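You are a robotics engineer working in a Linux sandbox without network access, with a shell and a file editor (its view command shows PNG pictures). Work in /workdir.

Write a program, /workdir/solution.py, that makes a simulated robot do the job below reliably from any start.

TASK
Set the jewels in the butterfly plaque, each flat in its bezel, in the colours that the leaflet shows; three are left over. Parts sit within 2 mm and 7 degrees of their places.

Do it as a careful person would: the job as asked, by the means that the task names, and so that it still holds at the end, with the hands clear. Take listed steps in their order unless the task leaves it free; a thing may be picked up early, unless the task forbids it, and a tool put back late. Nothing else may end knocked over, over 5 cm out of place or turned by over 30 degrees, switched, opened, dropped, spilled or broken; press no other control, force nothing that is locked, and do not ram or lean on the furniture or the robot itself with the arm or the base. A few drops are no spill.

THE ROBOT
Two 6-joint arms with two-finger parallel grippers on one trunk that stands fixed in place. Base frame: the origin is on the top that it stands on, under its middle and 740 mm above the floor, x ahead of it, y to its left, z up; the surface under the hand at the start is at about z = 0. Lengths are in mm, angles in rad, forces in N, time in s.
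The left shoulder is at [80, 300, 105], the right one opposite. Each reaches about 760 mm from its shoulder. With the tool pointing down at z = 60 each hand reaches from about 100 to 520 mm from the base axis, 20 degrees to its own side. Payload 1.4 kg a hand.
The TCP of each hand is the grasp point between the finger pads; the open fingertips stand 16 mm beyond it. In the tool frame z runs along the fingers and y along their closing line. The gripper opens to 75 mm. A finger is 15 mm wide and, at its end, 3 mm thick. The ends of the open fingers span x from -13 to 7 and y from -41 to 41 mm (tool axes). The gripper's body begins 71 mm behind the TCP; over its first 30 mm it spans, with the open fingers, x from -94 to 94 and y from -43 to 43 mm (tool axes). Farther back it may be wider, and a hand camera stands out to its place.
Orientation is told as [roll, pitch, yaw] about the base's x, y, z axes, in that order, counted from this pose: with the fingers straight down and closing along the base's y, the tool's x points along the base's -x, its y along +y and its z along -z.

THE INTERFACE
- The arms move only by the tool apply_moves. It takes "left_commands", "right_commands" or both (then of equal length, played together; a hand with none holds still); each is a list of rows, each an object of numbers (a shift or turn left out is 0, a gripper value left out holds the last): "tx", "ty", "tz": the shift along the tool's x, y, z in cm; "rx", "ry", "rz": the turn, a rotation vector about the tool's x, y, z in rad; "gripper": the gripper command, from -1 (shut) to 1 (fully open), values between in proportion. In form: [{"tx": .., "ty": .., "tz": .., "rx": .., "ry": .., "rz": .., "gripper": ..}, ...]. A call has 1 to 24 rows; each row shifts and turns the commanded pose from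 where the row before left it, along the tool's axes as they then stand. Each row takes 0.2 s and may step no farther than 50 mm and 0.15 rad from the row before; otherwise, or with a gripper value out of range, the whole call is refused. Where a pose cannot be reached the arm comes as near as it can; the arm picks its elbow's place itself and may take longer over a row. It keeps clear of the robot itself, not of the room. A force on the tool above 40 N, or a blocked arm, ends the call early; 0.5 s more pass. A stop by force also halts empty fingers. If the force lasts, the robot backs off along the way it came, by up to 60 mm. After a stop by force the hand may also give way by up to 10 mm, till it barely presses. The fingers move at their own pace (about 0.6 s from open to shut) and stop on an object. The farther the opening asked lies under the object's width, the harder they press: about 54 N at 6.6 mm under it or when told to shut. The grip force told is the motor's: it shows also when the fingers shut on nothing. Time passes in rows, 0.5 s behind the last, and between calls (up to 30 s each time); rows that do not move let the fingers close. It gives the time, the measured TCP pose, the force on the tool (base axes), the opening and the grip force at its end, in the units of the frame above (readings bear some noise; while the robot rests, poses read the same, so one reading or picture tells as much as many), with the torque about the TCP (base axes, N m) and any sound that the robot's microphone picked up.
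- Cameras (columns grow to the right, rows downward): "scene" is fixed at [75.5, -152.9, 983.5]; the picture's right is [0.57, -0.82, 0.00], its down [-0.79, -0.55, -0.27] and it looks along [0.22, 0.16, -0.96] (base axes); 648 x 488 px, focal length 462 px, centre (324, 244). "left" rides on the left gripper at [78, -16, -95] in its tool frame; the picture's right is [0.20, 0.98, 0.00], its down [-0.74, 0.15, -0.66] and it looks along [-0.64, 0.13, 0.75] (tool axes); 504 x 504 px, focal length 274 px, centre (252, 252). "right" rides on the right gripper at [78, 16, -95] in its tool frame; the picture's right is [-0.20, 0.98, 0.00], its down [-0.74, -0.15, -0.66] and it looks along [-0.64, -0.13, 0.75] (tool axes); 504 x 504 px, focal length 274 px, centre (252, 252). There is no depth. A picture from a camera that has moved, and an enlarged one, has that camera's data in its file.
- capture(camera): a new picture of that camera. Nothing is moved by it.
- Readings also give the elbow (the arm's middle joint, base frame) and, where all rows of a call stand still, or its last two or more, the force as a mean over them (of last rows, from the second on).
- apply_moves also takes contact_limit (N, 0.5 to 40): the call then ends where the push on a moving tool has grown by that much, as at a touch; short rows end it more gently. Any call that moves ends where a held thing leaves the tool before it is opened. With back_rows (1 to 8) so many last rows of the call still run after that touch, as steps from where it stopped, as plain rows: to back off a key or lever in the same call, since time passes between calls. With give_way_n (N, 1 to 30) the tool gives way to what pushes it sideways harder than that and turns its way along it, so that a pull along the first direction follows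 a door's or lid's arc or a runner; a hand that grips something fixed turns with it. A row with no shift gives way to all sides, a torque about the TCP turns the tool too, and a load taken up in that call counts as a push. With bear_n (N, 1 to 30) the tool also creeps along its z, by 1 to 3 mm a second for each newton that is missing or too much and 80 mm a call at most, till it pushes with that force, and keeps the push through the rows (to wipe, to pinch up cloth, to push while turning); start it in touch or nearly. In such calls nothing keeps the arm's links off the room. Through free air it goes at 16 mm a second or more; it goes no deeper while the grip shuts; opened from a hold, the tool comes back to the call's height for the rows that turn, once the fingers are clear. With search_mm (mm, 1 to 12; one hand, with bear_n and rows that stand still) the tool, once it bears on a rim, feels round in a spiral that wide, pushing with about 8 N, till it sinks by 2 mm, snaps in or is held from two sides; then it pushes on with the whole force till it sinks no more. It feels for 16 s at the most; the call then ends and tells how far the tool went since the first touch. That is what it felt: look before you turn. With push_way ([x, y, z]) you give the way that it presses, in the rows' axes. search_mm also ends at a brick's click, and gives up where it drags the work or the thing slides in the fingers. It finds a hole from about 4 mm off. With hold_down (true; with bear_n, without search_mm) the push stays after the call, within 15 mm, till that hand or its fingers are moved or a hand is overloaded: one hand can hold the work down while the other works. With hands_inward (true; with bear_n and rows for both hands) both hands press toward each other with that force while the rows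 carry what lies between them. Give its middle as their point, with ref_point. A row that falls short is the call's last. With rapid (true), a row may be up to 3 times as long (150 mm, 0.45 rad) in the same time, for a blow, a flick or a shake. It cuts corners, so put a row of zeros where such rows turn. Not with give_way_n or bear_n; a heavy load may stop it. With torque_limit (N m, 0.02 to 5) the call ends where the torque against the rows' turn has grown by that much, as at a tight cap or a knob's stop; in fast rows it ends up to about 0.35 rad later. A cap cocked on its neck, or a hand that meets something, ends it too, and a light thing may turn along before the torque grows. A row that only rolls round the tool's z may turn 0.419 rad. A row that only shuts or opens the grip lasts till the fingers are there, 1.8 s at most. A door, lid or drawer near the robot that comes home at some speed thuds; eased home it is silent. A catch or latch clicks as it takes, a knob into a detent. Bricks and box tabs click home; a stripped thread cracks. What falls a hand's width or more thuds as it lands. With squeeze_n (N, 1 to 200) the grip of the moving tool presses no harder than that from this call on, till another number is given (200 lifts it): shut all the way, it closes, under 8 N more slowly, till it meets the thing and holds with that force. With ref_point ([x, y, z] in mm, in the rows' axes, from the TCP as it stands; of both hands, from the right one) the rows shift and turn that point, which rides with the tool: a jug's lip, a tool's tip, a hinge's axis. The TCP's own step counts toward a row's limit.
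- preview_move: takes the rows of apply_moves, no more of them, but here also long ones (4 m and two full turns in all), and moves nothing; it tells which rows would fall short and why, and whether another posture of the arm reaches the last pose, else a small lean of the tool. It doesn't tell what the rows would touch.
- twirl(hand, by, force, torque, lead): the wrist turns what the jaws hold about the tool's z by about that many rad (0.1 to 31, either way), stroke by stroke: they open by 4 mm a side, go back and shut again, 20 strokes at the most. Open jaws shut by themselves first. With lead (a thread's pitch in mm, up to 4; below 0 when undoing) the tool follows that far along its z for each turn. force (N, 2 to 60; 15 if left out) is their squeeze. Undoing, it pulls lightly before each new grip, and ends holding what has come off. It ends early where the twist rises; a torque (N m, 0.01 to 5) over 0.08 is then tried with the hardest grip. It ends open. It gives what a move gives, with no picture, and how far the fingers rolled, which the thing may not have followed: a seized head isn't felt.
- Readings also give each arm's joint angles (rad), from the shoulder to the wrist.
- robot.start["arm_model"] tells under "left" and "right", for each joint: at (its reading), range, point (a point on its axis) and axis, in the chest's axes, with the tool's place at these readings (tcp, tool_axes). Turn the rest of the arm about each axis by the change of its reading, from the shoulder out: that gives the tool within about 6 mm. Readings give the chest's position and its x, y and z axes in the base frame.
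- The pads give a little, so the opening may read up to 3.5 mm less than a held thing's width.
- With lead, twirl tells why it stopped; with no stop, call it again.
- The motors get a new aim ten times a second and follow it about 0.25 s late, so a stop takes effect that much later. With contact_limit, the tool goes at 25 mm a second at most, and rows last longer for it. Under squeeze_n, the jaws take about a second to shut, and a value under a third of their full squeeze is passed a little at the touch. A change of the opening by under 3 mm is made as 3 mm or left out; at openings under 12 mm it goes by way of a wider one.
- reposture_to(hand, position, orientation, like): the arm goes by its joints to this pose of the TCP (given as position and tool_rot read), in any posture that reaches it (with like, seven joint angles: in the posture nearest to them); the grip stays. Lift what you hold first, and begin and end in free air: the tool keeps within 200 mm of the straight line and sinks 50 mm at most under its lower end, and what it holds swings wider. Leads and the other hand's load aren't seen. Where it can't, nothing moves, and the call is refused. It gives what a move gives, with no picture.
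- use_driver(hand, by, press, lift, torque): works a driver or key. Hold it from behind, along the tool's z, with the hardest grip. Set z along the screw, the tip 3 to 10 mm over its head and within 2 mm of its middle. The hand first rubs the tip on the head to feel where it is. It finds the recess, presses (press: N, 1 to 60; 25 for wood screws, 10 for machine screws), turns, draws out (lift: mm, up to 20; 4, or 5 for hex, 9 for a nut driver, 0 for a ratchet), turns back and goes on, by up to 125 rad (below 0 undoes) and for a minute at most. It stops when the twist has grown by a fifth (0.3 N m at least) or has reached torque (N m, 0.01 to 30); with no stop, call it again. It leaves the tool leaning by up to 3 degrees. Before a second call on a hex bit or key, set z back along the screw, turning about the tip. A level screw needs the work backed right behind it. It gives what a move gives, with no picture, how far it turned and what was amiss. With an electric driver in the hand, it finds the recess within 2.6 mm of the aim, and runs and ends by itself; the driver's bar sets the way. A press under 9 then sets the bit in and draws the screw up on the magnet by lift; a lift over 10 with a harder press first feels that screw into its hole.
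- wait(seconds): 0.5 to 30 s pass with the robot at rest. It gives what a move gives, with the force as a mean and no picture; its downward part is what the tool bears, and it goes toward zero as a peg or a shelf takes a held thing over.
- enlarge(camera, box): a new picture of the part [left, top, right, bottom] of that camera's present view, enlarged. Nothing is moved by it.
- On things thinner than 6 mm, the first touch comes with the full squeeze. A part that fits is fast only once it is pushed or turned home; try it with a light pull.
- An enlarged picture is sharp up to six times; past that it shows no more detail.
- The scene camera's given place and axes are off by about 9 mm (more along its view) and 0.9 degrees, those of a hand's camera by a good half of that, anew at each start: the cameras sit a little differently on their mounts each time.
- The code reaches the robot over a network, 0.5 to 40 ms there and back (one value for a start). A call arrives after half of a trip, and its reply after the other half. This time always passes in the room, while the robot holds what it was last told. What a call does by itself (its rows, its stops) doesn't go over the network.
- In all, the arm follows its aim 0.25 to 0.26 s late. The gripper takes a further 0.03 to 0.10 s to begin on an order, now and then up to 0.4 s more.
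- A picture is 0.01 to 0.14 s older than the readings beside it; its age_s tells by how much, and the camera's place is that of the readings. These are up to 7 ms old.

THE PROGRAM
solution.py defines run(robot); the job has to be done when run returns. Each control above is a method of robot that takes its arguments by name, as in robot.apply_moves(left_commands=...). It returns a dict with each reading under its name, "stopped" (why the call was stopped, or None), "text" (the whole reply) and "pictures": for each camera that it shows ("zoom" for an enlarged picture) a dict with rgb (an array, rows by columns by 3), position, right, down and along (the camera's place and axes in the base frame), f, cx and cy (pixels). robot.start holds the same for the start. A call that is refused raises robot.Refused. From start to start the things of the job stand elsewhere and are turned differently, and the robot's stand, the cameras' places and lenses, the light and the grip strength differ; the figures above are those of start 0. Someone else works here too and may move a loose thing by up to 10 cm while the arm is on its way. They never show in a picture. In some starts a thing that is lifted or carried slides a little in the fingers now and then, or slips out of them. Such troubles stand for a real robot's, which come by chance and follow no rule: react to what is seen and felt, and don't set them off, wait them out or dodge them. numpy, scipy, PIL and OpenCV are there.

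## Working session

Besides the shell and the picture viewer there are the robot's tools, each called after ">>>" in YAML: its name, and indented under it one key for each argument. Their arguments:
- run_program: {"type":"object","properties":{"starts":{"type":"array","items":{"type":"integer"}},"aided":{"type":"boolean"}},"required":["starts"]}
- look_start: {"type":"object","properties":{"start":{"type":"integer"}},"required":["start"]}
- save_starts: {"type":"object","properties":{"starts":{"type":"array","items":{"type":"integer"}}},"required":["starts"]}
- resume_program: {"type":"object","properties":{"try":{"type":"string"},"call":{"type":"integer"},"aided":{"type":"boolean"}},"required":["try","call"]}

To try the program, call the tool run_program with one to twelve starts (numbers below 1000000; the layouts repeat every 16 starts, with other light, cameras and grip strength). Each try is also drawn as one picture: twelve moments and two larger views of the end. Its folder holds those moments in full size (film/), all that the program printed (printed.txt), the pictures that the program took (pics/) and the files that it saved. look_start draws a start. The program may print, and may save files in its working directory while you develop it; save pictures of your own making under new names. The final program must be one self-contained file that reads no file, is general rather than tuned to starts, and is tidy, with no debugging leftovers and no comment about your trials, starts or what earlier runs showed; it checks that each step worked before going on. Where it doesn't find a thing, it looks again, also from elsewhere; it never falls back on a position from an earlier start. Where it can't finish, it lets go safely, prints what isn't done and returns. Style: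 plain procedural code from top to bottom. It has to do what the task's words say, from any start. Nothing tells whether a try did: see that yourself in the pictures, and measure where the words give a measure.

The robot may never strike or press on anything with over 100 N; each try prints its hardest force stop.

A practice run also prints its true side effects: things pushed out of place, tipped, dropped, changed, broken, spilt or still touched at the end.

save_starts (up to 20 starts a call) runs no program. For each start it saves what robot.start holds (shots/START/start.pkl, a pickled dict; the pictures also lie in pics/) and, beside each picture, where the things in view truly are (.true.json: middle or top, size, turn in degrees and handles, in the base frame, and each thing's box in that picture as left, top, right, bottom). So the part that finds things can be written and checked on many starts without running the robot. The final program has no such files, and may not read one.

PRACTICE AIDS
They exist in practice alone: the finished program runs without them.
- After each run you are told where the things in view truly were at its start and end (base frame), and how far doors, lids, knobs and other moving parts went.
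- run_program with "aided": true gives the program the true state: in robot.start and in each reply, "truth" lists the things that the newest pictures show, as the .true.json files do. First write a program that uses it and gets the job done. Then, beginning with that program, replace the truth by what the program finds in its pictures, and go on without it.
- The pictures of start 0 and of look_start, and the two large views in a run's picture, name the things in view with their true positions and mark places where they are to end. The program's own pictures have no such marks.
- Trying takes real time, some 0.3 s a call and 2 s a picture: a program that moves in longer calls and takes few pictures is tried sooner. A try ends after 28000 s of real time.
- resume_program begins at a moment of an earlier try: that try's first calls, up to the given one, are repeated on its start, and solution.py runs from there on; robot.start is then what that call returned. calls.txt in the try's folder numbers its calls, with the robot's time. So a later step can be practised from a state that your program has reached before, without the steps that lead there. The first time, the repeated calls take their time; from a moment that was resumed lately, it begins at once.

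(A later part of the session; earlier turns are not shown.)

```bash
cd /workdir && cat src/30_plaque.py src/40_jewels.py src/50_arms.py
```

```text
# ---------------------------------------------------------------- seeing the plaque

def plaque_corners(margin=0):
    return at_height((PLAQUE_HALF + margin) * [(1, 1), (-1, 1), (-1, -1), (1, -1)], 0)


def blue_level(picture):
    """Gold rims and printed lines are dark in the blue channel."""
    return np.log(blurred(picture["rgb"][..., 2], 0.6) + 8)


def guess_plaque(picture, camera):
    """Rough pose of the plaque, wherever it lies in a picture."""
    cell, half = 2.5, 70
    x, y = np.meshgrid(np.arange(-50, 650, cell), np.arange(-550, 700, cell))
    pixels = project(picture, carry(inverse(camera), np.stack([x, y, np.full_like(x, PLAQUE_TOP)], -1)))
    top, shown = sample(blurred(picture["rgb"], 0.5), pixels) + 10, in_picture(picture, pixels)
    top[~shown] = np.median(top[shown], 0)
    brightness = np.log(top.mean(-1))
    pinkness = np.clip(np.log(top[..., 0] * top[..., 2] / top[..., 1] ** 2), -0.3, 0.3) * (brightness > np.median(brightness))
    lines = np.minimum(cv2.morphologyEx(np.log(top[..., 2]), cv2.MORPH_BLACKHAT, disc(5)), 0.4)
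    views = [blurred(view, 1.0) for view in (brightness, pinkness, lines)]
    best = (-np.inf, None)
    for yaw in np.radians(np.arange(0, 360, 4)):
        def cells(points):
            return (np.array(points)[:, :2] @ rot_z(yaw)[:2, :2].T / cell + half).round().astype(np.int32)
        drawn = np.zeros((3, 2 * half + 1, 2 * half + 1), np.float32)
        cv2.fillPoly(drawn[0], [cells(plaque_corners())], 1)
        for side in (1, -1):
            cv2.fillPoly(drawn[1], [cells(np.array(UPPER_WING) * [side, 1])], 1)
            cv2.fillPoly(drawn[1], [cells(np.array(LOWER_WING) * [side, 1])], -1)
        drawn[2][tuple(cells(LINE_POINTS).T[::-1])] = 0.5
        drawn[2][tuple(cells(RIM_POINTS).T[::-1])] = 2
        match = sum(cv2.matchTemplate(view, blurred(part, 1.0), cv2.TM_CCOEFF_NORMED) for view, part in zip(views, drawn))
        row, column = np.unravel_index(match.argmax(), match.shape)
        if match.max() > best[0]:
            best = (match.max(), flat_pose(x[0, column + half], y[row + half, 0], PLAQUE_TOP, yaw))
    return best[1]


def catch_plaque(picture, X, spread):
    """Brings a pose of the plaque, which is off by about spread, near to what the picture shows."""
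    pivot = pose(on_level(picture, inverse(X), np.array(picture["rgb"].shape[1::-1]) * [0.5, 0.35], 0).clip(-100, 100))
    scale = picture["f"] / np.linalg.norm((X @ pivot)[:3, 3])
    rgb = blurred(picture["rgb"], 1.0)
    marks = (cv2.morphologyEx(blue_level(picture), cv2.MORPH_BLACKHAT, disc(8 * scale + 2)) > 0.25) & (rgb[..., 0] > 1.15 * rgb[..., 2])
    distance = cv2.distanceTransform((~marks).astype(np.uint8), cv2.DIST_L2, 3) / scale
    points = np.vstack([LINE_POINTS[::3], RIM_POINTS]) - pivot[:3, 3]

    def score(motions, coarseness):
        pixels = project(picture, carry(X @ pivot, moved_points(motions, points))).round().astype(int)
        inside = in_picture(picture, pixels)
        gap = distance[pixels[..., 1] * inside, pixels[..., 0] * inside] / (1.5 + 0.7 * spread[0] * coarseness)
        return (inside * np.maximum(0.55 - gap, -0.15)).sum(1)

    return X @ pivot @ search_pose(score, np.array(spread)) @ inverse(pivot)


def track_plaque(picture, X, fingers):
    """Fits the printed lines. Returns the plaque's pose in the camera's frame, or None if they do not fit."""
    level, prior = blue_level(picture), X
    for reach in (3.0, 2.0, 1.2, 0.8):
        seen = carry(X, LINE_POINTS)
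        pixels = project(picture, seen)
        use = in_picture(picture, pixels, 4) & (seen[:, 2] > 30) & ~behind_fingers(fingers, seen)
        if use.sum() < 40:
            return None
        points, ways, pixels = LINE_POINTS[use], LINE_WAYS[use], pixels[use]
        normals = unit(project(picture, carry(X, points + ways)) - pixels)[:, ::-1] * [1, -1]
        across = project(picture, carry(X, points + ways[:, [1, 0, 2]] * [1, -1, 0])) - pixels
        scale = abs((across * normals).sum(1))
        width = np.maximum(1.1 * scale, 2.0)[:, None]
        offsets = np.linspace(-1, 1, 49) * (reach + 0.6) * width
        left, inner_left, inner_right, right = (
            sample(level, pixels[:, None] + normals[:, None] * (offsets + k * width)[..., None]) for k in (-1, -0.2, 0.2, 1))
        line, beside = (inner_left + inner_right) / 2, np.minimum(left, right)
        peak = np.where(abs(offsets) <= reach * width, beside - line, -1).argmax(1)[:, None]
        line_peak, beside_peak, offset_peak = (np.take_along_axis(a, peak, 1) for a in (line, beside, offsets))
        ink = np.maximum((np.exp(line_peak) + np.exp(beside_peak)) / 2 - np.exp(line), 0) * (abs(offsets - offset_peak) < width)
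        found = (beside_peak - line_peak)[:, 0] > 0.1
        pixels = pixels + normals * ((ink * offsets).sum(1) / (ink.sum(1) + 1e-9))[:, None]
        X, errors = fit_pose(picture, X, points, pixels, normals, found * 2.0, reach * np.median(width) / 2.5,
                             prior, np.r_[50, 50, 50, 0.1, 0.1, 0.3])
    matched = found & (abs(errors) < 0.3 * width[:, 0])
    telling = scale ** 2 * (abs(points[:, :2]) < PLAQUE_HALF - 7).all(1)  # the border also fits the wrong way round
    return X if matched.sum() >= 100 and telling @ matched > 0.55 * telling.sum() else None


# ---------------------------------------------------------------- seeing jewels

def hue_gap(a, b):
    return abs(wrapped(a - b))


def likeness(picture, hue):
    """From 0 to 1: how much each pixel has the colour of a jewel."""
    turned = picture["colours"] * np.exp(-1j * hue)
    return np.clip((turned.real - 1.5 * abs(turned.imag) - 0.08) / 0.17, 0, 1)


def coloured_blobs(picture, least_width, saturation=0.2):
    """Compact patches of one strong colour, each with its hue, middle and convex outline in pixels."""
    colours = picture["colours"]
    mask = (abs(colours) > saturation) & (picture["rgb"].max(-1) > 14)
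    for axis in (0, 1):
        mask &= abs(np.angle(colours * np.roll(colours, 1, axis).conj())) < 0.3
    mask = cv2.morphologyEx(mask.astype(np.uint8), cv2.MORPH_OPEN, disc(max(least_width, 3)))
    labels, blobs = ndimage.label(mask)[0], []
    for label, box in enumerate(ndimage.find_objects(labels), 1):
        inside = labels[box] == label
        pixels = (np.argwhere(inside) + [box[0].start, box[1].start])[:, ::-1].astype(np.float32)
        outline = cv2.convexHull(pixels)[:, 0]
        if len(pixels) > 0.6 * cv2.contourArea(outline) > 0:
            blobs.append(SimpleNamespace(hue=np.angle(colours[box][inside].mean()), middle=pixels.mean(0), outline=outline))
    return blobs


def jewel_spots(picture, camera):
    """Blobs on the table that are about as large as a jewel."""
    middle = on_level(picture, camera, np.array(picture["rgb"].shape[1::-1]) * [0.5, 0.4], TRAY_FLOOR)
    spots = []
    for blob in coloured_blobs(picture, 4.5 * picture["f"] / np.linalg.norm(middle - camera[:3, 3])):
        blob.place = on_level(picture, camera, blob.middle, TRAY_FLOOR + 11)
        area = cv2.contourArea(on_level(picture, camera, blob.outline, TRAY_FLOOR + 11)[:, :2].astype(np.float32))
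        if 70 < area < 1800 and 60 < blob.place[0] < 600 and abs(blob.place[1]) < 660:
            spots.append(blob)
    return spots


def match_outline(picture, camera, blob, shape, floor):
    """The level pose of a shape that explains a blob best. Returns the misfit in mm, the shape and the pose."""
    ways = ellipse(32, 1, 1)
    basis = np.c_[ways, np.ones(len(ways))]
    place = on_level(picture, camera, blob.middle, floor + 10)
    scale = picture["f"] / carry(inverse(camera), place)[2]
    yaws = np.arange(0, 2 * np.pi / shape.folds, 0.06)
    corners = np.array([carry(flat_pose(*place[:2], floor, yaw), shape.corners) for yaw in yaws])
    gaps = (blob.outline @ ways.T).max(0) - (project(picture, carry(inverse(camera), corners)) @ ways.T).max(1)
    shifts = np.linalg.lstsq(basis, gaps.T, rcond=None)[0].T
    misfits = np.hypot((gaps - shifts @ basis.T).std(1), 0.3 * (shifts[:, 2] + 0.7)) / scale
    k = misfits.argmin()
    x, y, _ = on_level(picture, camera, blob.middle + shifts[k, :2], floor + 10)
    return misfits[k], shape, flat_pose(x, y, floor, yaws[k])


def jewel_edges(picture, shape, X, fingers):
    """Points on the visible edges, their pixels, the outward normals there, and which lie on the outline."""
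    facing = (shape.edge_normals * unit(inverse(X)[:3, 3] - shape.edge_points)[:, None]).sum(-1)
    seen = carry(X, shape.edge_points)
    pixels = project(picture, seen)
    use = (facing.max(1) > 0.1) & (abs(facing).min(1) > 0.06) & in_picture(picture, pixels, 3) & ~behind_fingers(fingers, seen)
    points, pixels = shape.edge_points[use], pixels[use]
    normals = unit(project(picture, carry(X, points + shape.edge_ways[use])) - pixels)[:, ::-1] * [1, -1]
    outward = ((pixels - project(picture, carry(X, [0, 0, 10]))) * normals).sum(1)
    return points, pixels, normals * np.where(outward < 0, -1, 1)[:, None], facing[use].min(1) < 0


def edge_distances(picture):
    """For each of twelve directions, how many pixels away the next edge of about that direction is."""
    level = np.sqrt(blurred(picture["rgb"], 1.1) + 4)
    across, down = (cv2.Sobel(level, cv2.CV_32F, *order) * 100 for order in ((1, 0), (0, 1)))
    noise = np.median(np.hypot(across, down).max(-1))
    edges = cv2.Canny(across.astype(np.int16), down.astype(np.int16), 2.5 * noise + 15, 4.5 * noise + 30, L2gradient=True) > 0
    twice = np.angle(((across + 1j * down) ** 2).sum(-1))
    return np.array([cv2.distanceTransform((~edges | (np.cos(twice - k * np.pi / 6) < 0.8)).astype(np.uint8), cv2.DIST_L2, 3)
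                     for k in range(12)])


def catch_jewel(picture, jewel, X, spread, fingers):
    """Brings a pose of a jewel, which is off by about spread, near to the edges and the colour in the picture."""
    pivot, scale = pose((0, 0, 10)), picture["f"] / X[2, 3]
    points, _, normals, outline = jewel_edges(picture, jewel.shape, X, fingers)
    if outline.sum() < 5:
        return X
    ways = np.round(np.arctan2(normals[:, 1], normals[:, 0]) * 12 / np.pi).astype(int) % 12
    distances, like = edge_distances(picture) / scale, likeness(picture, jewel.hue)
    last = np.array(like.shape[::-1]) - 1

    def score(motions, coarseness):
        pixels = project(picture, carry(X @ pivot, moved_points(motions, points - pivot[:3, 3])))
        on, beyond = (np.clip(p.round().astype(int), 0, last) for p in (pixels, pixels[:, outline] + normals[outline] * 1.5 * scale))
        edges = np.maximum(1 - distances[ways, on[..., 1], on[..., 0]] / (0.35 + 1.6 * coarseness), 0).mean(1)
        colour = like[on[..., 1], on[..., 0]].mean(1) - like[beyond[..., 1], beyond[..., 0]].mean(1)
        return edges + (0.15 + 0.5 * coarseness) * colour - 0.004 * ((motions / spread) ** 2).sum(1)

    return X @ pivot @ search_pose(score, spread, 2400, (1, 0.5, 0.25, 0.12, 0.06)) @ inverse(pivot)


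def track_jewel(picture, jewel, X, spread, fingers):
    """Fits a jewel's facets from a pose X in the camera's frame. Returns the pose and how well it fits, from 0 to 1."""
    prior, scale, rgb = X, picture["f"] / X[2, 3], blurred(picture["rgb"], 0.8)
    for reach in (0.8, 0.6, 0.4, 0.3):
        points, pixels, normals, _ = jewel_edges(picture, jewel.shape, X, fingers)
        if len(points) < 25:
            return 0.0, prior
        offsets = np.arange(-reach * scale - 2, reach * scale + 2.01, 0.5)
        profile = sum(sample(rgb, pixels[:, None] + normals[:, None] * offsets[:, None] + k * scale * normals[:, None, ::-1] * [1, -1])
                      for k in (-0.35, 0, 0.35)) / 3
        change = np.linalg.norm(profile[:, 3:] - profile[:, :-3], axis=-1)
        peak = change[:, 1:-1].argmax(1)[:, None]
        before, top, after = (np.take_along_axis(change, peak + k, 1)[:, 0] for k in range(3))
        shift = offsets[peak[:, 0]] + 1.25 + 0.25 * (after - before) / np.maximum(2 * top - before - after, 1e-6)
        strength = np.clip(top / (3 + 0.08 * profile.max(-1).mean(1)) - 0.5, 0, 1) * (top >= np.maximum(before, after))
        X, errors = fit_pose(picture, X, points, pixels + normals * (shift * (strength > 0))[:, None], normals,
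                             strength * (6 / scale) ** 2, max(reach * scale / 2, 0.7), prior, spread)
    coloured = sample(likeness(picture, jewel.hue), pixels).mean()
    return np.mean(strength * np.exp(-(errors / (0.3 + 0.07 * scale)) ** 2)) * min(coloured / 0.25, 1), X


def find_jewel(picture, jewel, X, spread, fingers):
    """The best fit of a jewel that lies within about spread of X, in the camera's frame."""
    tries = [track_jewel(picture, jewel, X, spread, fingers)]
    for factor in (1, 0.5, 1.5, 1):
        start = tries[-1][1] if len(tries) > 3 else X
        tries.append(track_jewel(picture, jewel, catch_jewel(picture, jewel, start, spread * factor, fingers), spread, fingers))
        tries.sort(key=lambda fit: fit[0])
        if tries[-1][0] > 0.45:
            break
    return tries[-1]


# ---------------------------------------------------------------- the arms
# A hand's frame lies between its fingertips, with z up the fingers and y along their closing line.
# The joints are: turn, shoulder, elbow, wrist pitch, wrist roll, hand turn.

SHOULDERS = {"left": np.array([60.0, 300.0, 105.0]), "right": np.array([60.0, -300.0, 105.0])}
UPPER_ARM, FOREARM, WRIST, FINGERTIPS = 264.0, np.array([245.0, 0.0, 60.0]), 74.0, np.array([-41.5, 0.0, -182.3])
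JOINT_LOW = np.array([-2.58, -1.536, -1.535, -3.106, -1.536, -2.059])
JOINT_HIGH = np.array([2.58, 2.059, 1.483, -0.035, 1.536, 2.059])
JOINT_FRICTION = np.array([5.0, 8.0, 8.0, 5.0, 5.5, 6.0]) / 1000  # how far a sliding joint trails its command
JOINT_GIVE = np.array([4.0, 2.0, 2.0, 4.0, 3.0, 2.5]) / 1000  # the motion over which that builds up
TCP = pose((-2.5, 0, 16), np.diag([-1.0, 1.0, -1.0]))
CAMERA_MOUNTS = {side: pose((-80.5, -16 * sign, 111), rot_z(np.pi / 2 + 0.2043 * sign) @ rot_x(2.425))
                 for side, sign in (("left", 1), ("right", -1))}
FINGER_SECTIONS = [(0, -5, 5, 3), (22, -7, 15, 6.5), (62, -12, 32, 22)]  # height, from x, to x, thickness
MAX_OPENING = 75.0
CAMERA_POINT, CAMERA_CLEAR = (-80.5, 0, 111), 100.0  # points of the hand, and how far they keep from the arm's foot
BODY_POINT, BODY_CLEAR = (0, 0, 87), 135.0

# What the readings don't tell: the pose of the arm's foot, offsets and sag of its joints, the camera's seat.
MODEL_SPREAD = np.r_[35, 35, 6, 0.025, 0.025, 0.08, 0.001, 0.015, 0.015, 0.06, 0.05, 0.06, [0.01] * 6, [5] * 3, [0.01] * 3]


class Setback(Exception):
    """A step did not work; the job goes on from a fresh look."""


def forward(q):
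    turn = rot_z(q[0])
    pitch = turn @ rot_y(q[1] + q[2] + q[3])
    wrist = turn @ ([20, 0, 0] + rot_y(q[1])[:, 2] * UPPER_ARM + rot_y(q[1] + q[2]) @ FOREARM) - pitch[:, 2] * WRIST
    axes = pitch @ rot_x(q[4]) @ rot_z(q[5])
    return pose(wrist + axes @ FINGERTIPS, axes)


def backward(T):
    """Joints for a pose of the hand; they are not finite where it lies out of reach."""
    wrist = T[:3, 3] - T[:3, :3] @ FINGERTIPS
    turn = np.arctan2(wrist[1], wrist[0])
    axes = rot_z(-turn) @ T[:3, :3]
    pitch = np.arctan2(axes[0, 2], axes[2, 2])
    out, up = np.hypot(*wrist[:2]) - 20 + WRIST * np.sin(pitch), wrist[2] + WRIST * np.cos(pitch)
    forearm = np.linalg.norm(FOREARM)
    cosine = (out ** 2 + up ** 2 - UPPER_ARM ** 2 - forearm ** 2) / (2 * UPPER_ARM * forearm)
    bend = np.arccos(cosine) if abs(cosine) < 1 else np.nan
    shoulder = np.arctan2(out, up) - np.arctan2(forearm * np.sin(bend), UPPER_ARM + forearm * np.cos(bend))
    elbow = bend - np.arctan2(FOREARM[0], FOREARM[2])
    return np.array([turn, shoulder, elbow, pitch - shoulder - elbow, -np.arcsin(axes[1, 2]), np.arctan2(axes[1, 0], axes[1, 1])])


def joint_margin(q):
    return np.minimum(q - JOINT_LOW, JOINT_HIGH - q).min() if np.isfinite(q).all() else -1.0


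def read_hand(reply, side):
    axes = Rotation.from_euler("xyz", reply[side + "_tool_rot"]).as_matrix() @ TCP[:3, :3]
    return pose(reply[side + "_position"], axes) @ inverse(TCP)


def read_joints(reply, side):
    return backward(pose(-SHOULDERS[side]) @ read_hand(reply, side))


def make_arm(robot, side):
    joints = read_joints(robot.start, side)
    return SimpleNamespace(
        robot=robot, side=side, outward=np.sign(SHOULDERS[side][1]), joints=joints, command=joints, droop=np.zeros(6),
        opening=robot.start[side + "_width"], held=None, parked=False)


def joint_errors(model, q):
    return model[6:12] + model[12:18] * [q[0], np.sin(q[1]), np.cos(q[1] + q[2]), np.sin(q[1:4].sum()), q[4], q[5]]


def foot_of(arm, model):
    return pose(SHOULDERS[arm.side]) @ from_vector(model[:6])


def hand_of(arm, model=None):
    model = arm.model if model is None else model
    return foot_of(arm, model) @ forward(arm.joints + joint_errors(model, arm.joints))


def mount_of(arm, model=None):
    return CAMERA_MOUNTS[arm.side] @ from_vector((arm.model if model is None else model)[18:])


def camera_of(arm):
    return hand_of(arm) @ mount_of(arm)


def joints_for(arm, hand):
    true = backward(inverse(foot_of(arm, arm.model)) @ hand)
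    return true - joint_errors(arm.model, true - joint_errors(arm.model, true))


def fingers_of(arm):
    """The fingers and the gripper's body as convex parts in the camera's frame."""
    sections = [[[(x, side * (arm.opening / 2 + y), height) for x in (near, far) for y in (0, thickness)]
                 for height, near, far, thickness in FINGER_SECTIONS] for side in (1, -1)]
    parts = [finger[k] + finger[k + 1] for finger in sections for k in range(len(finger) - 1)]
    body = [(x, y, z) for x in (-14, 40) for y in (-62, 62) for z in (62, 110)]
    return [carry(inverse(mount_of(arm)), part) for part in parts + [body]]


def learn(arm, misfit, noise):
    """Updates the arm's model by an observation, unless it is too surprising. The true model has no misfit."""
    model, doubt = arm.model, arm.doubt
    for _ in range(2):
        now = misfit(model)
        slopes = np.array([misfit(model + step) - now for step in np.diag(MODEL_SPREAD * 1e-4)]).T / (MODEL_SPREAD * 1e-4)
        weight = np.linalg.inv(slopes @ doubt @ slopes.T + np.diag(noise ** 2))
        surprise = now + slopes @ (arm.model - model)
        model = arm.model - doubt @ slopes.T @ weight @ surprise
    if surprise @ weight @ surprise > 45:
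        return False
    arm.model, arm.doubt = model, doubt - doubt @ slopes.T @ weight @ slopes @ doubt
    arm.doubt[:18, :18] += np.diag((0.01 * MODEL_SPREAD[:18]) ** 2)
    return True


def rows_between(a, b):
    """Rows that lead the tool from one joint command to another."""
    step = to_vector(inverse(forward(a) @ TCP) @ forward(b) @ TCP)
    if np.linalg.norm(step[:3]) > 48 or np.linalg.norm(step[3:]) > 0.145:
        return rows_between(a, (a + b) / 2) + rows_between((a + b) / 2, b)
    return [dict(zip(("tx", "ty", "tz", "rx", "ry", "rz"), (step / [10, 10, 10, 1, 1, 1]).tolist()))]


def send(arm, rows, **options):
    """Plays rows and takes the readings. A stop leaves the command where the arm stands."""
    for first in range(0, len(rows), 24):
        try:
            reply = arm.robot.apply_moves(**{arm.side + "_commands": rows[first:first + 24]}, **options)
        except arm.robot.Refused as refusal:
            arm.command = arm.joints
            raise Setback(f"the {arm.side} arm refused a move: {refusal}")
        arm.joints, arm.opening = read_joints(reply, arm.side), reply[arm.side + "_width"]
        if reply["stopped"] or "out of reach" in reply["text"]:
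            arm.command = arm.joints
            raise Setback(f"the {arm.side} arm stopped: {reply['stopped'] or 'out of reach'}")


def from_foot(hand, point):
    """How far a point of the hand lies from the arm's first axis. The hand's pose is told from the shoulder."""
    return np.linalg.norm(carry(hand, point)[:2])


def joint_path(start, goal, step):
    """Joints from start to goal. The height changes evenly, the camera passes clear of the foot, and the end is gentle."""
    a, b = forward(start), forward(goal)
    length = max(np.linalg.norm(b[:3, 3] - a[:3, 3]), 200 * abs(goal - start).max(), 250 * abs(goal - start)[[0, 5]].sum())
    count = int(length / step) + 1
    shares = np.r_[np.arange(1, count) / count, [1 - 0.25 / count] * int(length > 8), 1]
    path, clear = [], min(CAMERA_CLEAR, from_foot(a, CAMERA_POINT), from_foot(b, CAMERA_POINT))
    for share in shares:
        q = start + (goal - start) * share
        hand = forward(q)
        hand[2, 3] = a[2, 3] + (b[2, 3] - a[2, 3]) * share
        hand[:2, 3] += unit(hand[:2, 3]) * 1.3 * max(clear - from_foot(hand, CAMERA_POINT), 0)
        path.append(backward(hand) if joint_margin(backward(hand)) > 0.03 else q)
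    return path


def dragged(drag, before, q):
    """How far friction holds the joints back once they have moved. The shoulder rubs harder when it leans out."""
    friction = JOINT_FRICTION * [1, 1 + max(np.sin(q[1]), 0), 1, 1, 1, 1]
    drag = np.clip(drag, -friction, friction)
    return drag + (np.sign(q - before) * friction - drag) * (1 - np.exp(-abs(q - before) / JOINT_GIVE))


def move(arm, hand, step=30.0, touching=False):
    """Moves the hand to a pose. The commands lead by what friction and weight hold each joint back.

    A free move also measures the weight's share; a hand that is touching something cannot."""
    goal = joints_for(arm, hand)
    if joint_margin(goal) < 0.02:
        raise Setback(f"the {arm.side} arm cannot reach the place")
    path = [arm.joints] + joint_path(arm.joints, goal, step)
    commands, drag = [arm.command], arm.command - arm.joints - arm.droop
    for before, q in zip(path, path[1:]):
        drag = dragged(drag, before, q)
        commands.append(np.clip(q + arm.droop + drag, JOINT_LOW + 0.005, JOINT_HIGH - 0.005))
    arm.command, arm.parked = commands[-1], False
    send(arm, [row for a, b in zip(commands, commands[1:]) for row in rows_between(a, b)])
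    if not touching:
        lag = arm.command - arm.joints - arm.droop
        surprise = lag - dragged(lag, path[max(len(path) - 3, 0)], arm.joints)
        arm.droop = arm.droop + surprise * np.clip(abs(surprise).max() / 0.04, 0.25, 0.8)


def settle(arm, hand, within=1.5, step=30.0):
    """Moves till the readings show the hand near a pose."""
    for attempt in range(5):
        move(arm, hand, step)
        if np.linalg.norm(hand_of(arm)[:3, 3] - hand[:3, 3]) < within + 0.25 * attempt:
            break


def set_fingers(arm, opening, **options):
    send(arm, [{"gripper": float(np.clip(2 * opening / MAX_OPENING - 1, -1, 1))}, {}], **options)
```

```bash
cd /workdir && cat src/60_calibration.py src/65_leaflet.py src/70_survey.py
```

```text
# ---------------------------------------------------------------- where things are

TRAVEL_HEIGHT, MAST_CLEAR = 62.0, 110.0
NEAR, FAR = np.array([[5, 5, 3, 0.015, 0.015, 0.02], [22, 22, 12, 0.06, 0.06, 0.08]])  # how far off the plaque may seem
VIEW_NOISE = np.array([0.9, 0.9, 0.6, 0.004, 0.004, 0.004])  # the play of the gears, which no reading shows
VIEWPOINTS = [(80, 0.9, (60, 0)), (80, -0.9, (-60, 0)), (70, 0, (0, 40)), (70, 0, (0, -40)), (70, 0.5, (-40, 0)),
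              (70, -0.5, (40, 0)), (90, 1.3, (0, 0)), (90, -1.3, (0, 0))]  # height, turn of the hand, aim on the plaque


def upright_hand(arm, radius, bearing, height, turn=0.0, pitch=0.0):
    """A pose of the hand, told from the arm's foot."""
    place = SHOULDERS[arm.side] * [1, 1, 0] + rot_z(bearing) @ [radius, 0, height]
    return pose(place, rot_z(bearing) @ rot_y(pitch) @ rot_z(turn))


def bearing_of(arm, place):
    offset = place[:2] - SHOULDERS[arm.side][:2]
    return np.linalg.norm(offset), np.arctan2(offset[1], offset[0])


def room_for(arm, hand):
    """How easily the arm takes a pose: above 0 it is within its joints' ranges and clear of the robot."""
    q = joints_for(arm, hand)
    if joint_margin(q) < 0:
        return -1.0
    told = forward(q)
    gaps = [from_foot(told, CAMERA_POINT) - CAMERA_CLEAR, from_foot(told, BODY_POINT) - BODY_CLEAR]
    gaps += [np.linalg.norm((carry(told, point) + SHOULDERS[arm.side])[:2]) - MAST_CLEAR for point in (CAMERA_POINT, (0, 0, 0))]
    return min(joint_margin(q) - 0.06, min(gaps) / 200)


def lift(arm, height=TRAVEL_HEIGHT):
    hand = hand_of(arm)
    if hand[2, 3] < height - 8:
        move(arm, raised(hand, height - hand[2, 3]), 15.0)


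def park(job, arm):
    """Swings an arm outward, just as far as it takes to leave the plaque free."""
    if not arm.parked:
        swing = 0 if job.plaque is None else np.arcsin(np.clip((arm.outward * job.plaque[1, 3] + 40) / 250, 0, 0.85))
        lift(arm)
        move(arm, upright_hand(arm, 250, arm.outward * swing, TRAVEL_HEIGHT if arm.held else 100))
        arm.parked = job.plaque is not None


def travel(job, arm, hand):
    """Goes to a pose above the things on the table, with the other arm out of the way."""
    for other in job.arms:
        if other is not arm:
            park(job, other)
    lift(arm)
    settle(arm, hand, within=5.0)


def look_at(job, arm, place):
    """Holds the camera high, with a place on the table in the part of its view that the fingers leave free."""
    radius, bearing = bearing_of(arm, np.array(place))
    pitch = np.clip(0.3 - np.arctan2(radius - 170, 250), -0.7, 0.2)
    hands = [upright_hand(arm, 220 - 120 * pitch, bearing, height - 220 * pitch, pitch=pitch) for height in (140, 120, 100, 80)]
    travel(job, arm, max(hands, key=lambda hand: min(room_for(arm, hand), 0.02)))


def free_arms(job, place):
    """The arms that hold nothing, the one nearest to a place first."""
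    return sorted((arm for arm in job.arms if not arm.held), key=lambda arm: bearing_of(arm, np.array(place))[0])


def fit_plaque(arm, picture, expected, spreads):
    """The plaque's pose in a hand camera's frame, sought ever farther from where it is expected; or None."""
    for spread in spreads:
        X = track_plaque(picture, expected if spread is None else catch_plaque(picture, expected, spread), fingers_of(arm))
        if X is not None:
            return X
    return None


def find_plaque(job):
    """Looks for the plaque from above: where it was, and then across the table. Returns the arm that saw it."""
    for place in ([] if job.plaque is None else [job.plaque[:2, 3]]) + [(280, y) for y in (50, 250, -150)]:
        for arm in free_arms(job, place):
            look_at(job, arm, place)
            guess = inverse(camera_of(arm)) @ guess_plaque(take_picture(job.robot, arm.side), camera_of(arm))
            X = fit_plaque(arm, picture_of(job.robot, arm.side, carry(guess, plaque_corners(25))), guess, [FAR / 2, FAR, NEAR])
            if X is not None:
                job.plaque = levelled(camera_of(arm) @ X, PLAQUE_TOP)
                for other in job.arms:
                    other.parked = False
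                return arm
    raise Setback("the plaque is nowhere to be seen")


def see_plaque(job, arm, spreads):
    """The plaque's pose as a hand camera shows it. It corrects the arm's model, or the plaque's place if that changed."""
    expected = inverse(camera_of(arm)) @ job.plaque
    X = fit_plaque(arm, picture_of(job.robot, arm.side, carry(expected, plaque_corners(45))), expected, spreads)
    if X is None:
        return None

    def misfit(model):
        return to_vector(inverse(hand_of(arm, model)) @ job.plaque @ inverse(mount_of(arm, model) @ X))

    noise = VIEW_NOISE * max(np.linalg.norm(X[:3, 3]) / 220, 1)
    if not learn(arm, misfit, noise):
        if not job.calibrated or tilt_of(camera_of(arm) @ X) > 0.05:
            return None
        job.plaque = levelled(camera_of(arm) @ X, PLAQUE_TOP)
        learn(arm, misfit, noise)
    return camera_of(arm) @ X


def find_fingertip(picture, pixel):
    """The end of a dark finger that points up into a bright part of the picture, near a pixel."""
    level, scale = blurred(picture["rgb"].max(-1), 1.0), picture["f"] / 140
    rows, columns = np.indices(level.shape)
    window = (abs(columns - pixel[0]) < 16 * scale) & (abs(rows - pixel[1]) < 14 * scale)
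    dark, bright = np.percentile(level[window], [4, 70])
    mask = cv2.morphologyEx(((level < 0.65 * dark + 0.35 * bright) & window).astype(np.uint8), cv2.MORPH_OPEN, disc(1.2 * scale))
    labels = ndimage.label(mask)[0]
    finger = labels == np.bincount(labels[labels > 0], minlength=2)[1:].argmax() + 1
    if bright < 1.6 * dark or finger.sum() < 10 * scale ** 2 or rows[finger].min() < pixel[1] - 13 * scale:
        return None
    top = rows[finger].min()
    return np.array([columns[finger & (rows < top + 0.7 * scale)].mean(), top - 0.5])


def see_fingertips(arm):
    """Learns how the camera sits on the hand from where it sees the open fingertips."""
    tips = np.array([(FINGER_SECTIONS[0][1], side * (arm.opening / 2 + 1.8), 0) for side in (1, -1)])
    pictures = [picture_of(arm.robot, arm.side, [tip]) for tip in carry(inverse(mount_of(arm)), tips)]

    def expected(model):
        return np.array([project(*pair) for pair in zip(pictures, carry(inverse(mount_of(arm, model)), tips))])

    found = [find_fingertip(*pair) for pair in zip(pictures, expected(arm.model))]
    return all(pixel is not None for pixel in found) and learn(
        arm, lambda model: (expected(model) - found).ravel() * 140 / pictures[0]["f"], np.full(4, 0.3))


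def view_plaque(job, arm, height, turn, shift):
    """Looks at the plaque from close by, if possible behind the fingertips. Returns whether it fitted the arm's model."""
    radius, bearing = bearing_of(arm, carry(job.plaque, [*shift, 0]))
    for pitch, short in [(0, 0), (0, -35), (-0.2, 0), (0, 35), (-0.2, 35), (-0.4, 0), (-0.4, 40), (-0.55, 40),
                         (-0.55, 90), (-0.55, 140), (-0.55, 190)]:
        hand = upright_hand(arm, radius - short, bearing, PLAQUE_TOP, turn, pitch)
        way = hand[:3, :3] @ CAMERA_MOUNTS[arm.side][:3, 3]
        hand[:3, 3] += way * (height - PLAQUE_TOP) / way[2]
        if room_for(arm, hand) > 0.02:
            travel(job, arm, hand)
            return see_plaque(job, arm, [FAR, FAR / 2, FAR * 1.6]) is not None
    return False


def view_from_above(job, arm):
    look_at(job, arm, job.plaque[:2, 3])
    return see_plaque(job, arm, [FAR, FAR / 2, FAR * 1.6]) is not None


def learn_arm(job, arm):
    """Looks at the plaque and the fingertips from several sides, to learn where the hand truly is."""
    views, tips_seen = view_from_above(job, arm), False
    for count, (height, turn, shift) in enumerate(VIEWPOINTS):
        if count - views < 3 and view_plaque(job, arm, height if views else 100, turn, shift):
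            views, tips_seen = views + 1, tips_seen or see_fingertips(arm)
            if views >= 4 and tips_seen:
                return
    raise Setback(f"the views of the {arm.side} hand camera do not agree")


def calibrate(job):
    """Finds the plaque and learns both arms' models. The first view is repeated to tell that the plaque lay still."""
    for arm in job.arms:
        arm.model, arm.doubt = np.zeros(len(MODEL_SPREAD)), np.diag(MODEL_SPREAD ** 2)
    first = find_plaque(job)
    learn_arm(job, first)
    foot = foot_of(first, first.model)
    shift = pose(SHOULDERS[first.side]) @ inverse(levelled(foot, SHOULDERS[first.side][2]))
    job.plaque, first.model[:6] = shift @ job.plaque, to_vector(pose(-SHOULDERS[first.side]) @ shift @ foot)
    learn_arm(job, next(arm for arm in job.arms if arm is not first))
    if not view_from_above(job, first):
        raise Setback("the plaque did not lie still")
    job.calibrated = True


# ---------------------------------------------------------------- the leaflet

BEZEL_MIDDLES = np.array([carry(seat, [*SHAPES[bezel[0]].outline.mean(0), 0])[:2] for bezel, seat in zip(BEZELS, SEATS)])


def colourful_places(picture, count):
    """Pixels around which many different colours lie close together, the most varied first."""
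    colours = picture["colours"]
    variety = sum(np.tanh(blurred((abs(colours) > 0.2) & (hue_gap(np.angle(colours), hue) < 0.3), 12) * 100)
                  for hue in np.linspace(-np.pi, np.pi, 12, endpoint=False))
    rows, columns = np.indices(variety.shape)
    for _ in range(count):
        row, column = np.unravel_index(variety.argmax(), variety.shape)
        variety[np.hypot(rows - row, columns - column) < 35] = 0
        yield np.array([column, row])


def match_drawing(picture):
    """Finds the drawing of the finished plaque. Returns the hue that it shows in each bezel, or None."""
    blobs = coloured_blobs(picture, 6)
    blobs = sorted(blobs, key=lambda blob: -cv2.contourArea(blob.outline))[:70]
    if len(blobs) < len(BEZELS):
        return None
    middles = np.array([blob.middle for blob in blobs])
    areas = np.array([cv2.contourArea(blob.outline) for blob in blobs])
    corners = np.c_[BEZEL_MIDDLES, np.ones(len(BEZELS))]
    triples = np.indices([len(blobs)] * 3).reshape(3, -1).T
    maps = np.linalg.inv(corners[[0, 3, 4]]) @ middles[triples]
    squares = -np.linalg.det(maps[:, :2])
    plausible = (abs(np.log(areas[triples] / np.maximum(330 * squares, 1e-3)[:, None])) < 1).all(1)
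    plausible &= (maps[:, :2] ** 2).sum((1, 2)) < 3.5 * squares
    if not plausible.any():
        return None
    maps, scales = maps[plausible], np.sqrt(squares[plausible])
    gaps, nearest = cKDTree(middles).query(corners @ maps)
    gaps /= scales[:, None]
    best = np.minimum(gaps, 14).sum(1).argmin()
    close = gaps[best] < 14
    if close.sum() < len(BEZELS) - 1:
        return None
    drawn = cv2.findHomography(BEZEL_MIDDLES[close], middles[nearest[best]][close])[0]
    pixels = cv2.perspectiveTransform(BEZEL_MIDDLES[:, None] + np.vstack([[0, 0], ellipse(6, 2.5, 2.5), ellipse(12, 5, 5)]), drawn)
    errors = np.linalg.norm(pixels[:, 0] - middles[nearest[best]], axis=1) / scales[best]
    colours = (sample(picture["colours"].real, pixels) + 1j * sample(picture["colours"].imag, pixels)).mean(1)
    if errors[close].max() > 5 or abs(colours).min() < 0.18 or abs(np.exp(1j * np.angle(colours)).mean()) > 0.6:
        return None
    return np.angle(colours)


def leaflet_hues(robot, camera):
    for pixel in colourful_places(take_picture(robot, camera), 6):
        hues = match_drawing(take_picture(robot, camera, [pixel], 122))
        if hues is not None:
            return hues
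    return None


def read_leaflet(job):
    """The hue for each bezel. Where the scene camera cannot make them out, the hand cameras look behind the plaque."""
    job.hues = leaflet_hues(job.robot, "scene")
    for aside in (0, -150, 150):
        place = job.plaque[:2, 3] + [330, aside]
        for arm in free_arms(job, place):
            if job.hues is None:
                look_at(job, arm, place)
                job.hues = leaflet_hues(job.robot, arm.side)


# ---------------------------------------------------------------- finding the jewels

# How far off a jewel's pose may be:
RESTING, FALLEN, IN_HAND = np.array([[2, 2, 3, 0.04, 0.04, 0.1], [2, 2, 3, 0.15, 0.15, 0.12], [3, 3, 3, 0.08, 0.08, 0.08]])


def from_plaque(job, place):
    """How far a place lies outside the plaque's edge; below 0 it lies on the plaque."""
    return (abs(carry(inverse(job.plaque), place)[:2]) - PLAQUE_HALF).max()


def pose_of(job, jewel):
    return jewel.pose if jewel.seat is None else job.plaque @ SEATS[jewel.seat]


def identify(job, arm, place, hue, within):
    """Looks closely for a jewel of a colour near a place."""
    camera = camera_of(arm)
    picture = picture_of(job.robot, arm.side, carry(inverse(camera), ring(pose(place), within + 24, 0)))
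    spots = [spot for spot in jewel_spots(picture, camera) if hue_gap(spot.hue, hue) < 0.25]
    if not spots:
        return None
    spot = min(spots, key=lambda spot: np.linalg.norm(on_level(picture, camera, spot.middle, place[2]) - place))
    on_plaque = from_plaque(job, place) < 0
    floor, spread = (PLAQUE_TOP + BEZEL_HEIGHT / 2, FALLEN) if on_plaque else (TRAY_FLOOR, RESTING)
    matches = sorted((match_outline(picture, camera, spot, shape, floor) for shape in SHAPES.values()), key=lambda match: match[0])
    best = (0.2, None)
    for misfit, shape, T in matches[:3]:
        jewel = SimpleNamespace(shape=shape, hue=spot.hue, seat=None, inspected=False)
        if misfit < matches[0][0] + 0.6 and apart(T, pose(place)) < within:
            score, X = find_jewel(picture, jewel, inverse(camera) @ T, spread, fingers_of(arm))
            jewel.pose = camera @ X
            best = max(best, (score - 0.1 * misfit, jewel), key=lambda fit: fit[0])
    return best[1]


def note_jewels(job, arm, index=None):
    """Adds the loose jewels beside the plaque to the known ones; or those for one bezel, wherever they lie."""
    camera, picture = camera_of(arm), take_picture(job.robot, arm.side)
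    for spot in jewel_spots(picture, camera):
        on_plaque = from_plaque(job, spot.place) < 15
        place = on_level(picture, camera, spot.middle, PLAQUE_TOP + 12) if on_plaque else spot.place
        wanted = not on_plaque if index is None else hue_gap(job.hues[index], spot.hue) < 0.4
        known = any(apart(pose_of(job, jewel), pose(place)) < 20 and hue_gap(jewel.hue, spot.hue) < 0.3 for jewel in job.jewels)
        around = carry(inverse(camera), ring(pose(place), 16, 0))
        clear = in_picture(picture, project(picture, around), 3).all() and not behind_fingers(fingers_of(arm), around).any()
        if wanted and clear and not known and apart(camera, pose(place)) < 1.5 * camera[2, 3]:
            jewel = identify(job, arm, place, spot.hue, 14)
            if jewel and (index is None or fits(job, jewel, index)):
                job.jewels.append(jewel)


def forget(job, jewel):
    job.jewels = [other for other in job.jewels if other is not jewel]


def forget_around(job, T):
    """Something was moved near a place, maybe a whole tray: what lay loose there has to be found anew."""
    job.jewels = [jewel for jewel in job.jewels if jewel.seat is not None or apart(jewel.pose, T) > 250]
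    job.vacated = [place for place in job.vacated if apart(place, T) > 250]
    job.last_missed = T[:2, 3]


def fits(job, jewel, index):
    return jewel.shape.name == BEZELS[index][0] and hue_gap(jewel.hue, job.hues[index]) < 0.4


def fitting_jewels(job, index):
    return [jewel for jewel in job.jewels if jewel.seat is None and fits(job, jewel, index)]


def empty_bezels(job):
    return [index for index in range(len(BEZELS)) if all(jewel.seat != index for jewel in job.jewels)]


def beside_plaque(job, aside, distances):
    """Each arm, with places to look at on its own side of the plaque."""
    return [(arm, (x, job.plaque[1, 3] + arm.outward * aside)) for arm in job.arms for x in distances]


def survey_trays(job):
    for arm, place in beside_plaque(job, 280, (420, 280, 150)):
        look_at(job, arm, place)
        note_jewels(job, arm)


def search_jewels(job, index):
    """Loose jewels for a bezel. While fewer are known than the plaque still needs, it looks from place to place."""
    needed = sum(BEZELS[other][0] == BEZELS[index][0] and hue_gap(job.hues[other], job.hues[index]) < 0.4 for other in empty_bezels(job))
    views = [(arm, job.last_missed) for arm in free_arms(job, job.last_missed)]
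    views += beside_plaque(job, 230, (330, 180, 520)) + beside_plaque(job, 0, (180, 330, 520)) + beside_plaque(job, 340, (400, 220))
    for arm, place in views:
        if len(fitting_jewels(job, index)) < needed:
            look_at(job, arm, place)
            note_jewels(job, arm, index)
    return fitting_jewels(job, index)
```

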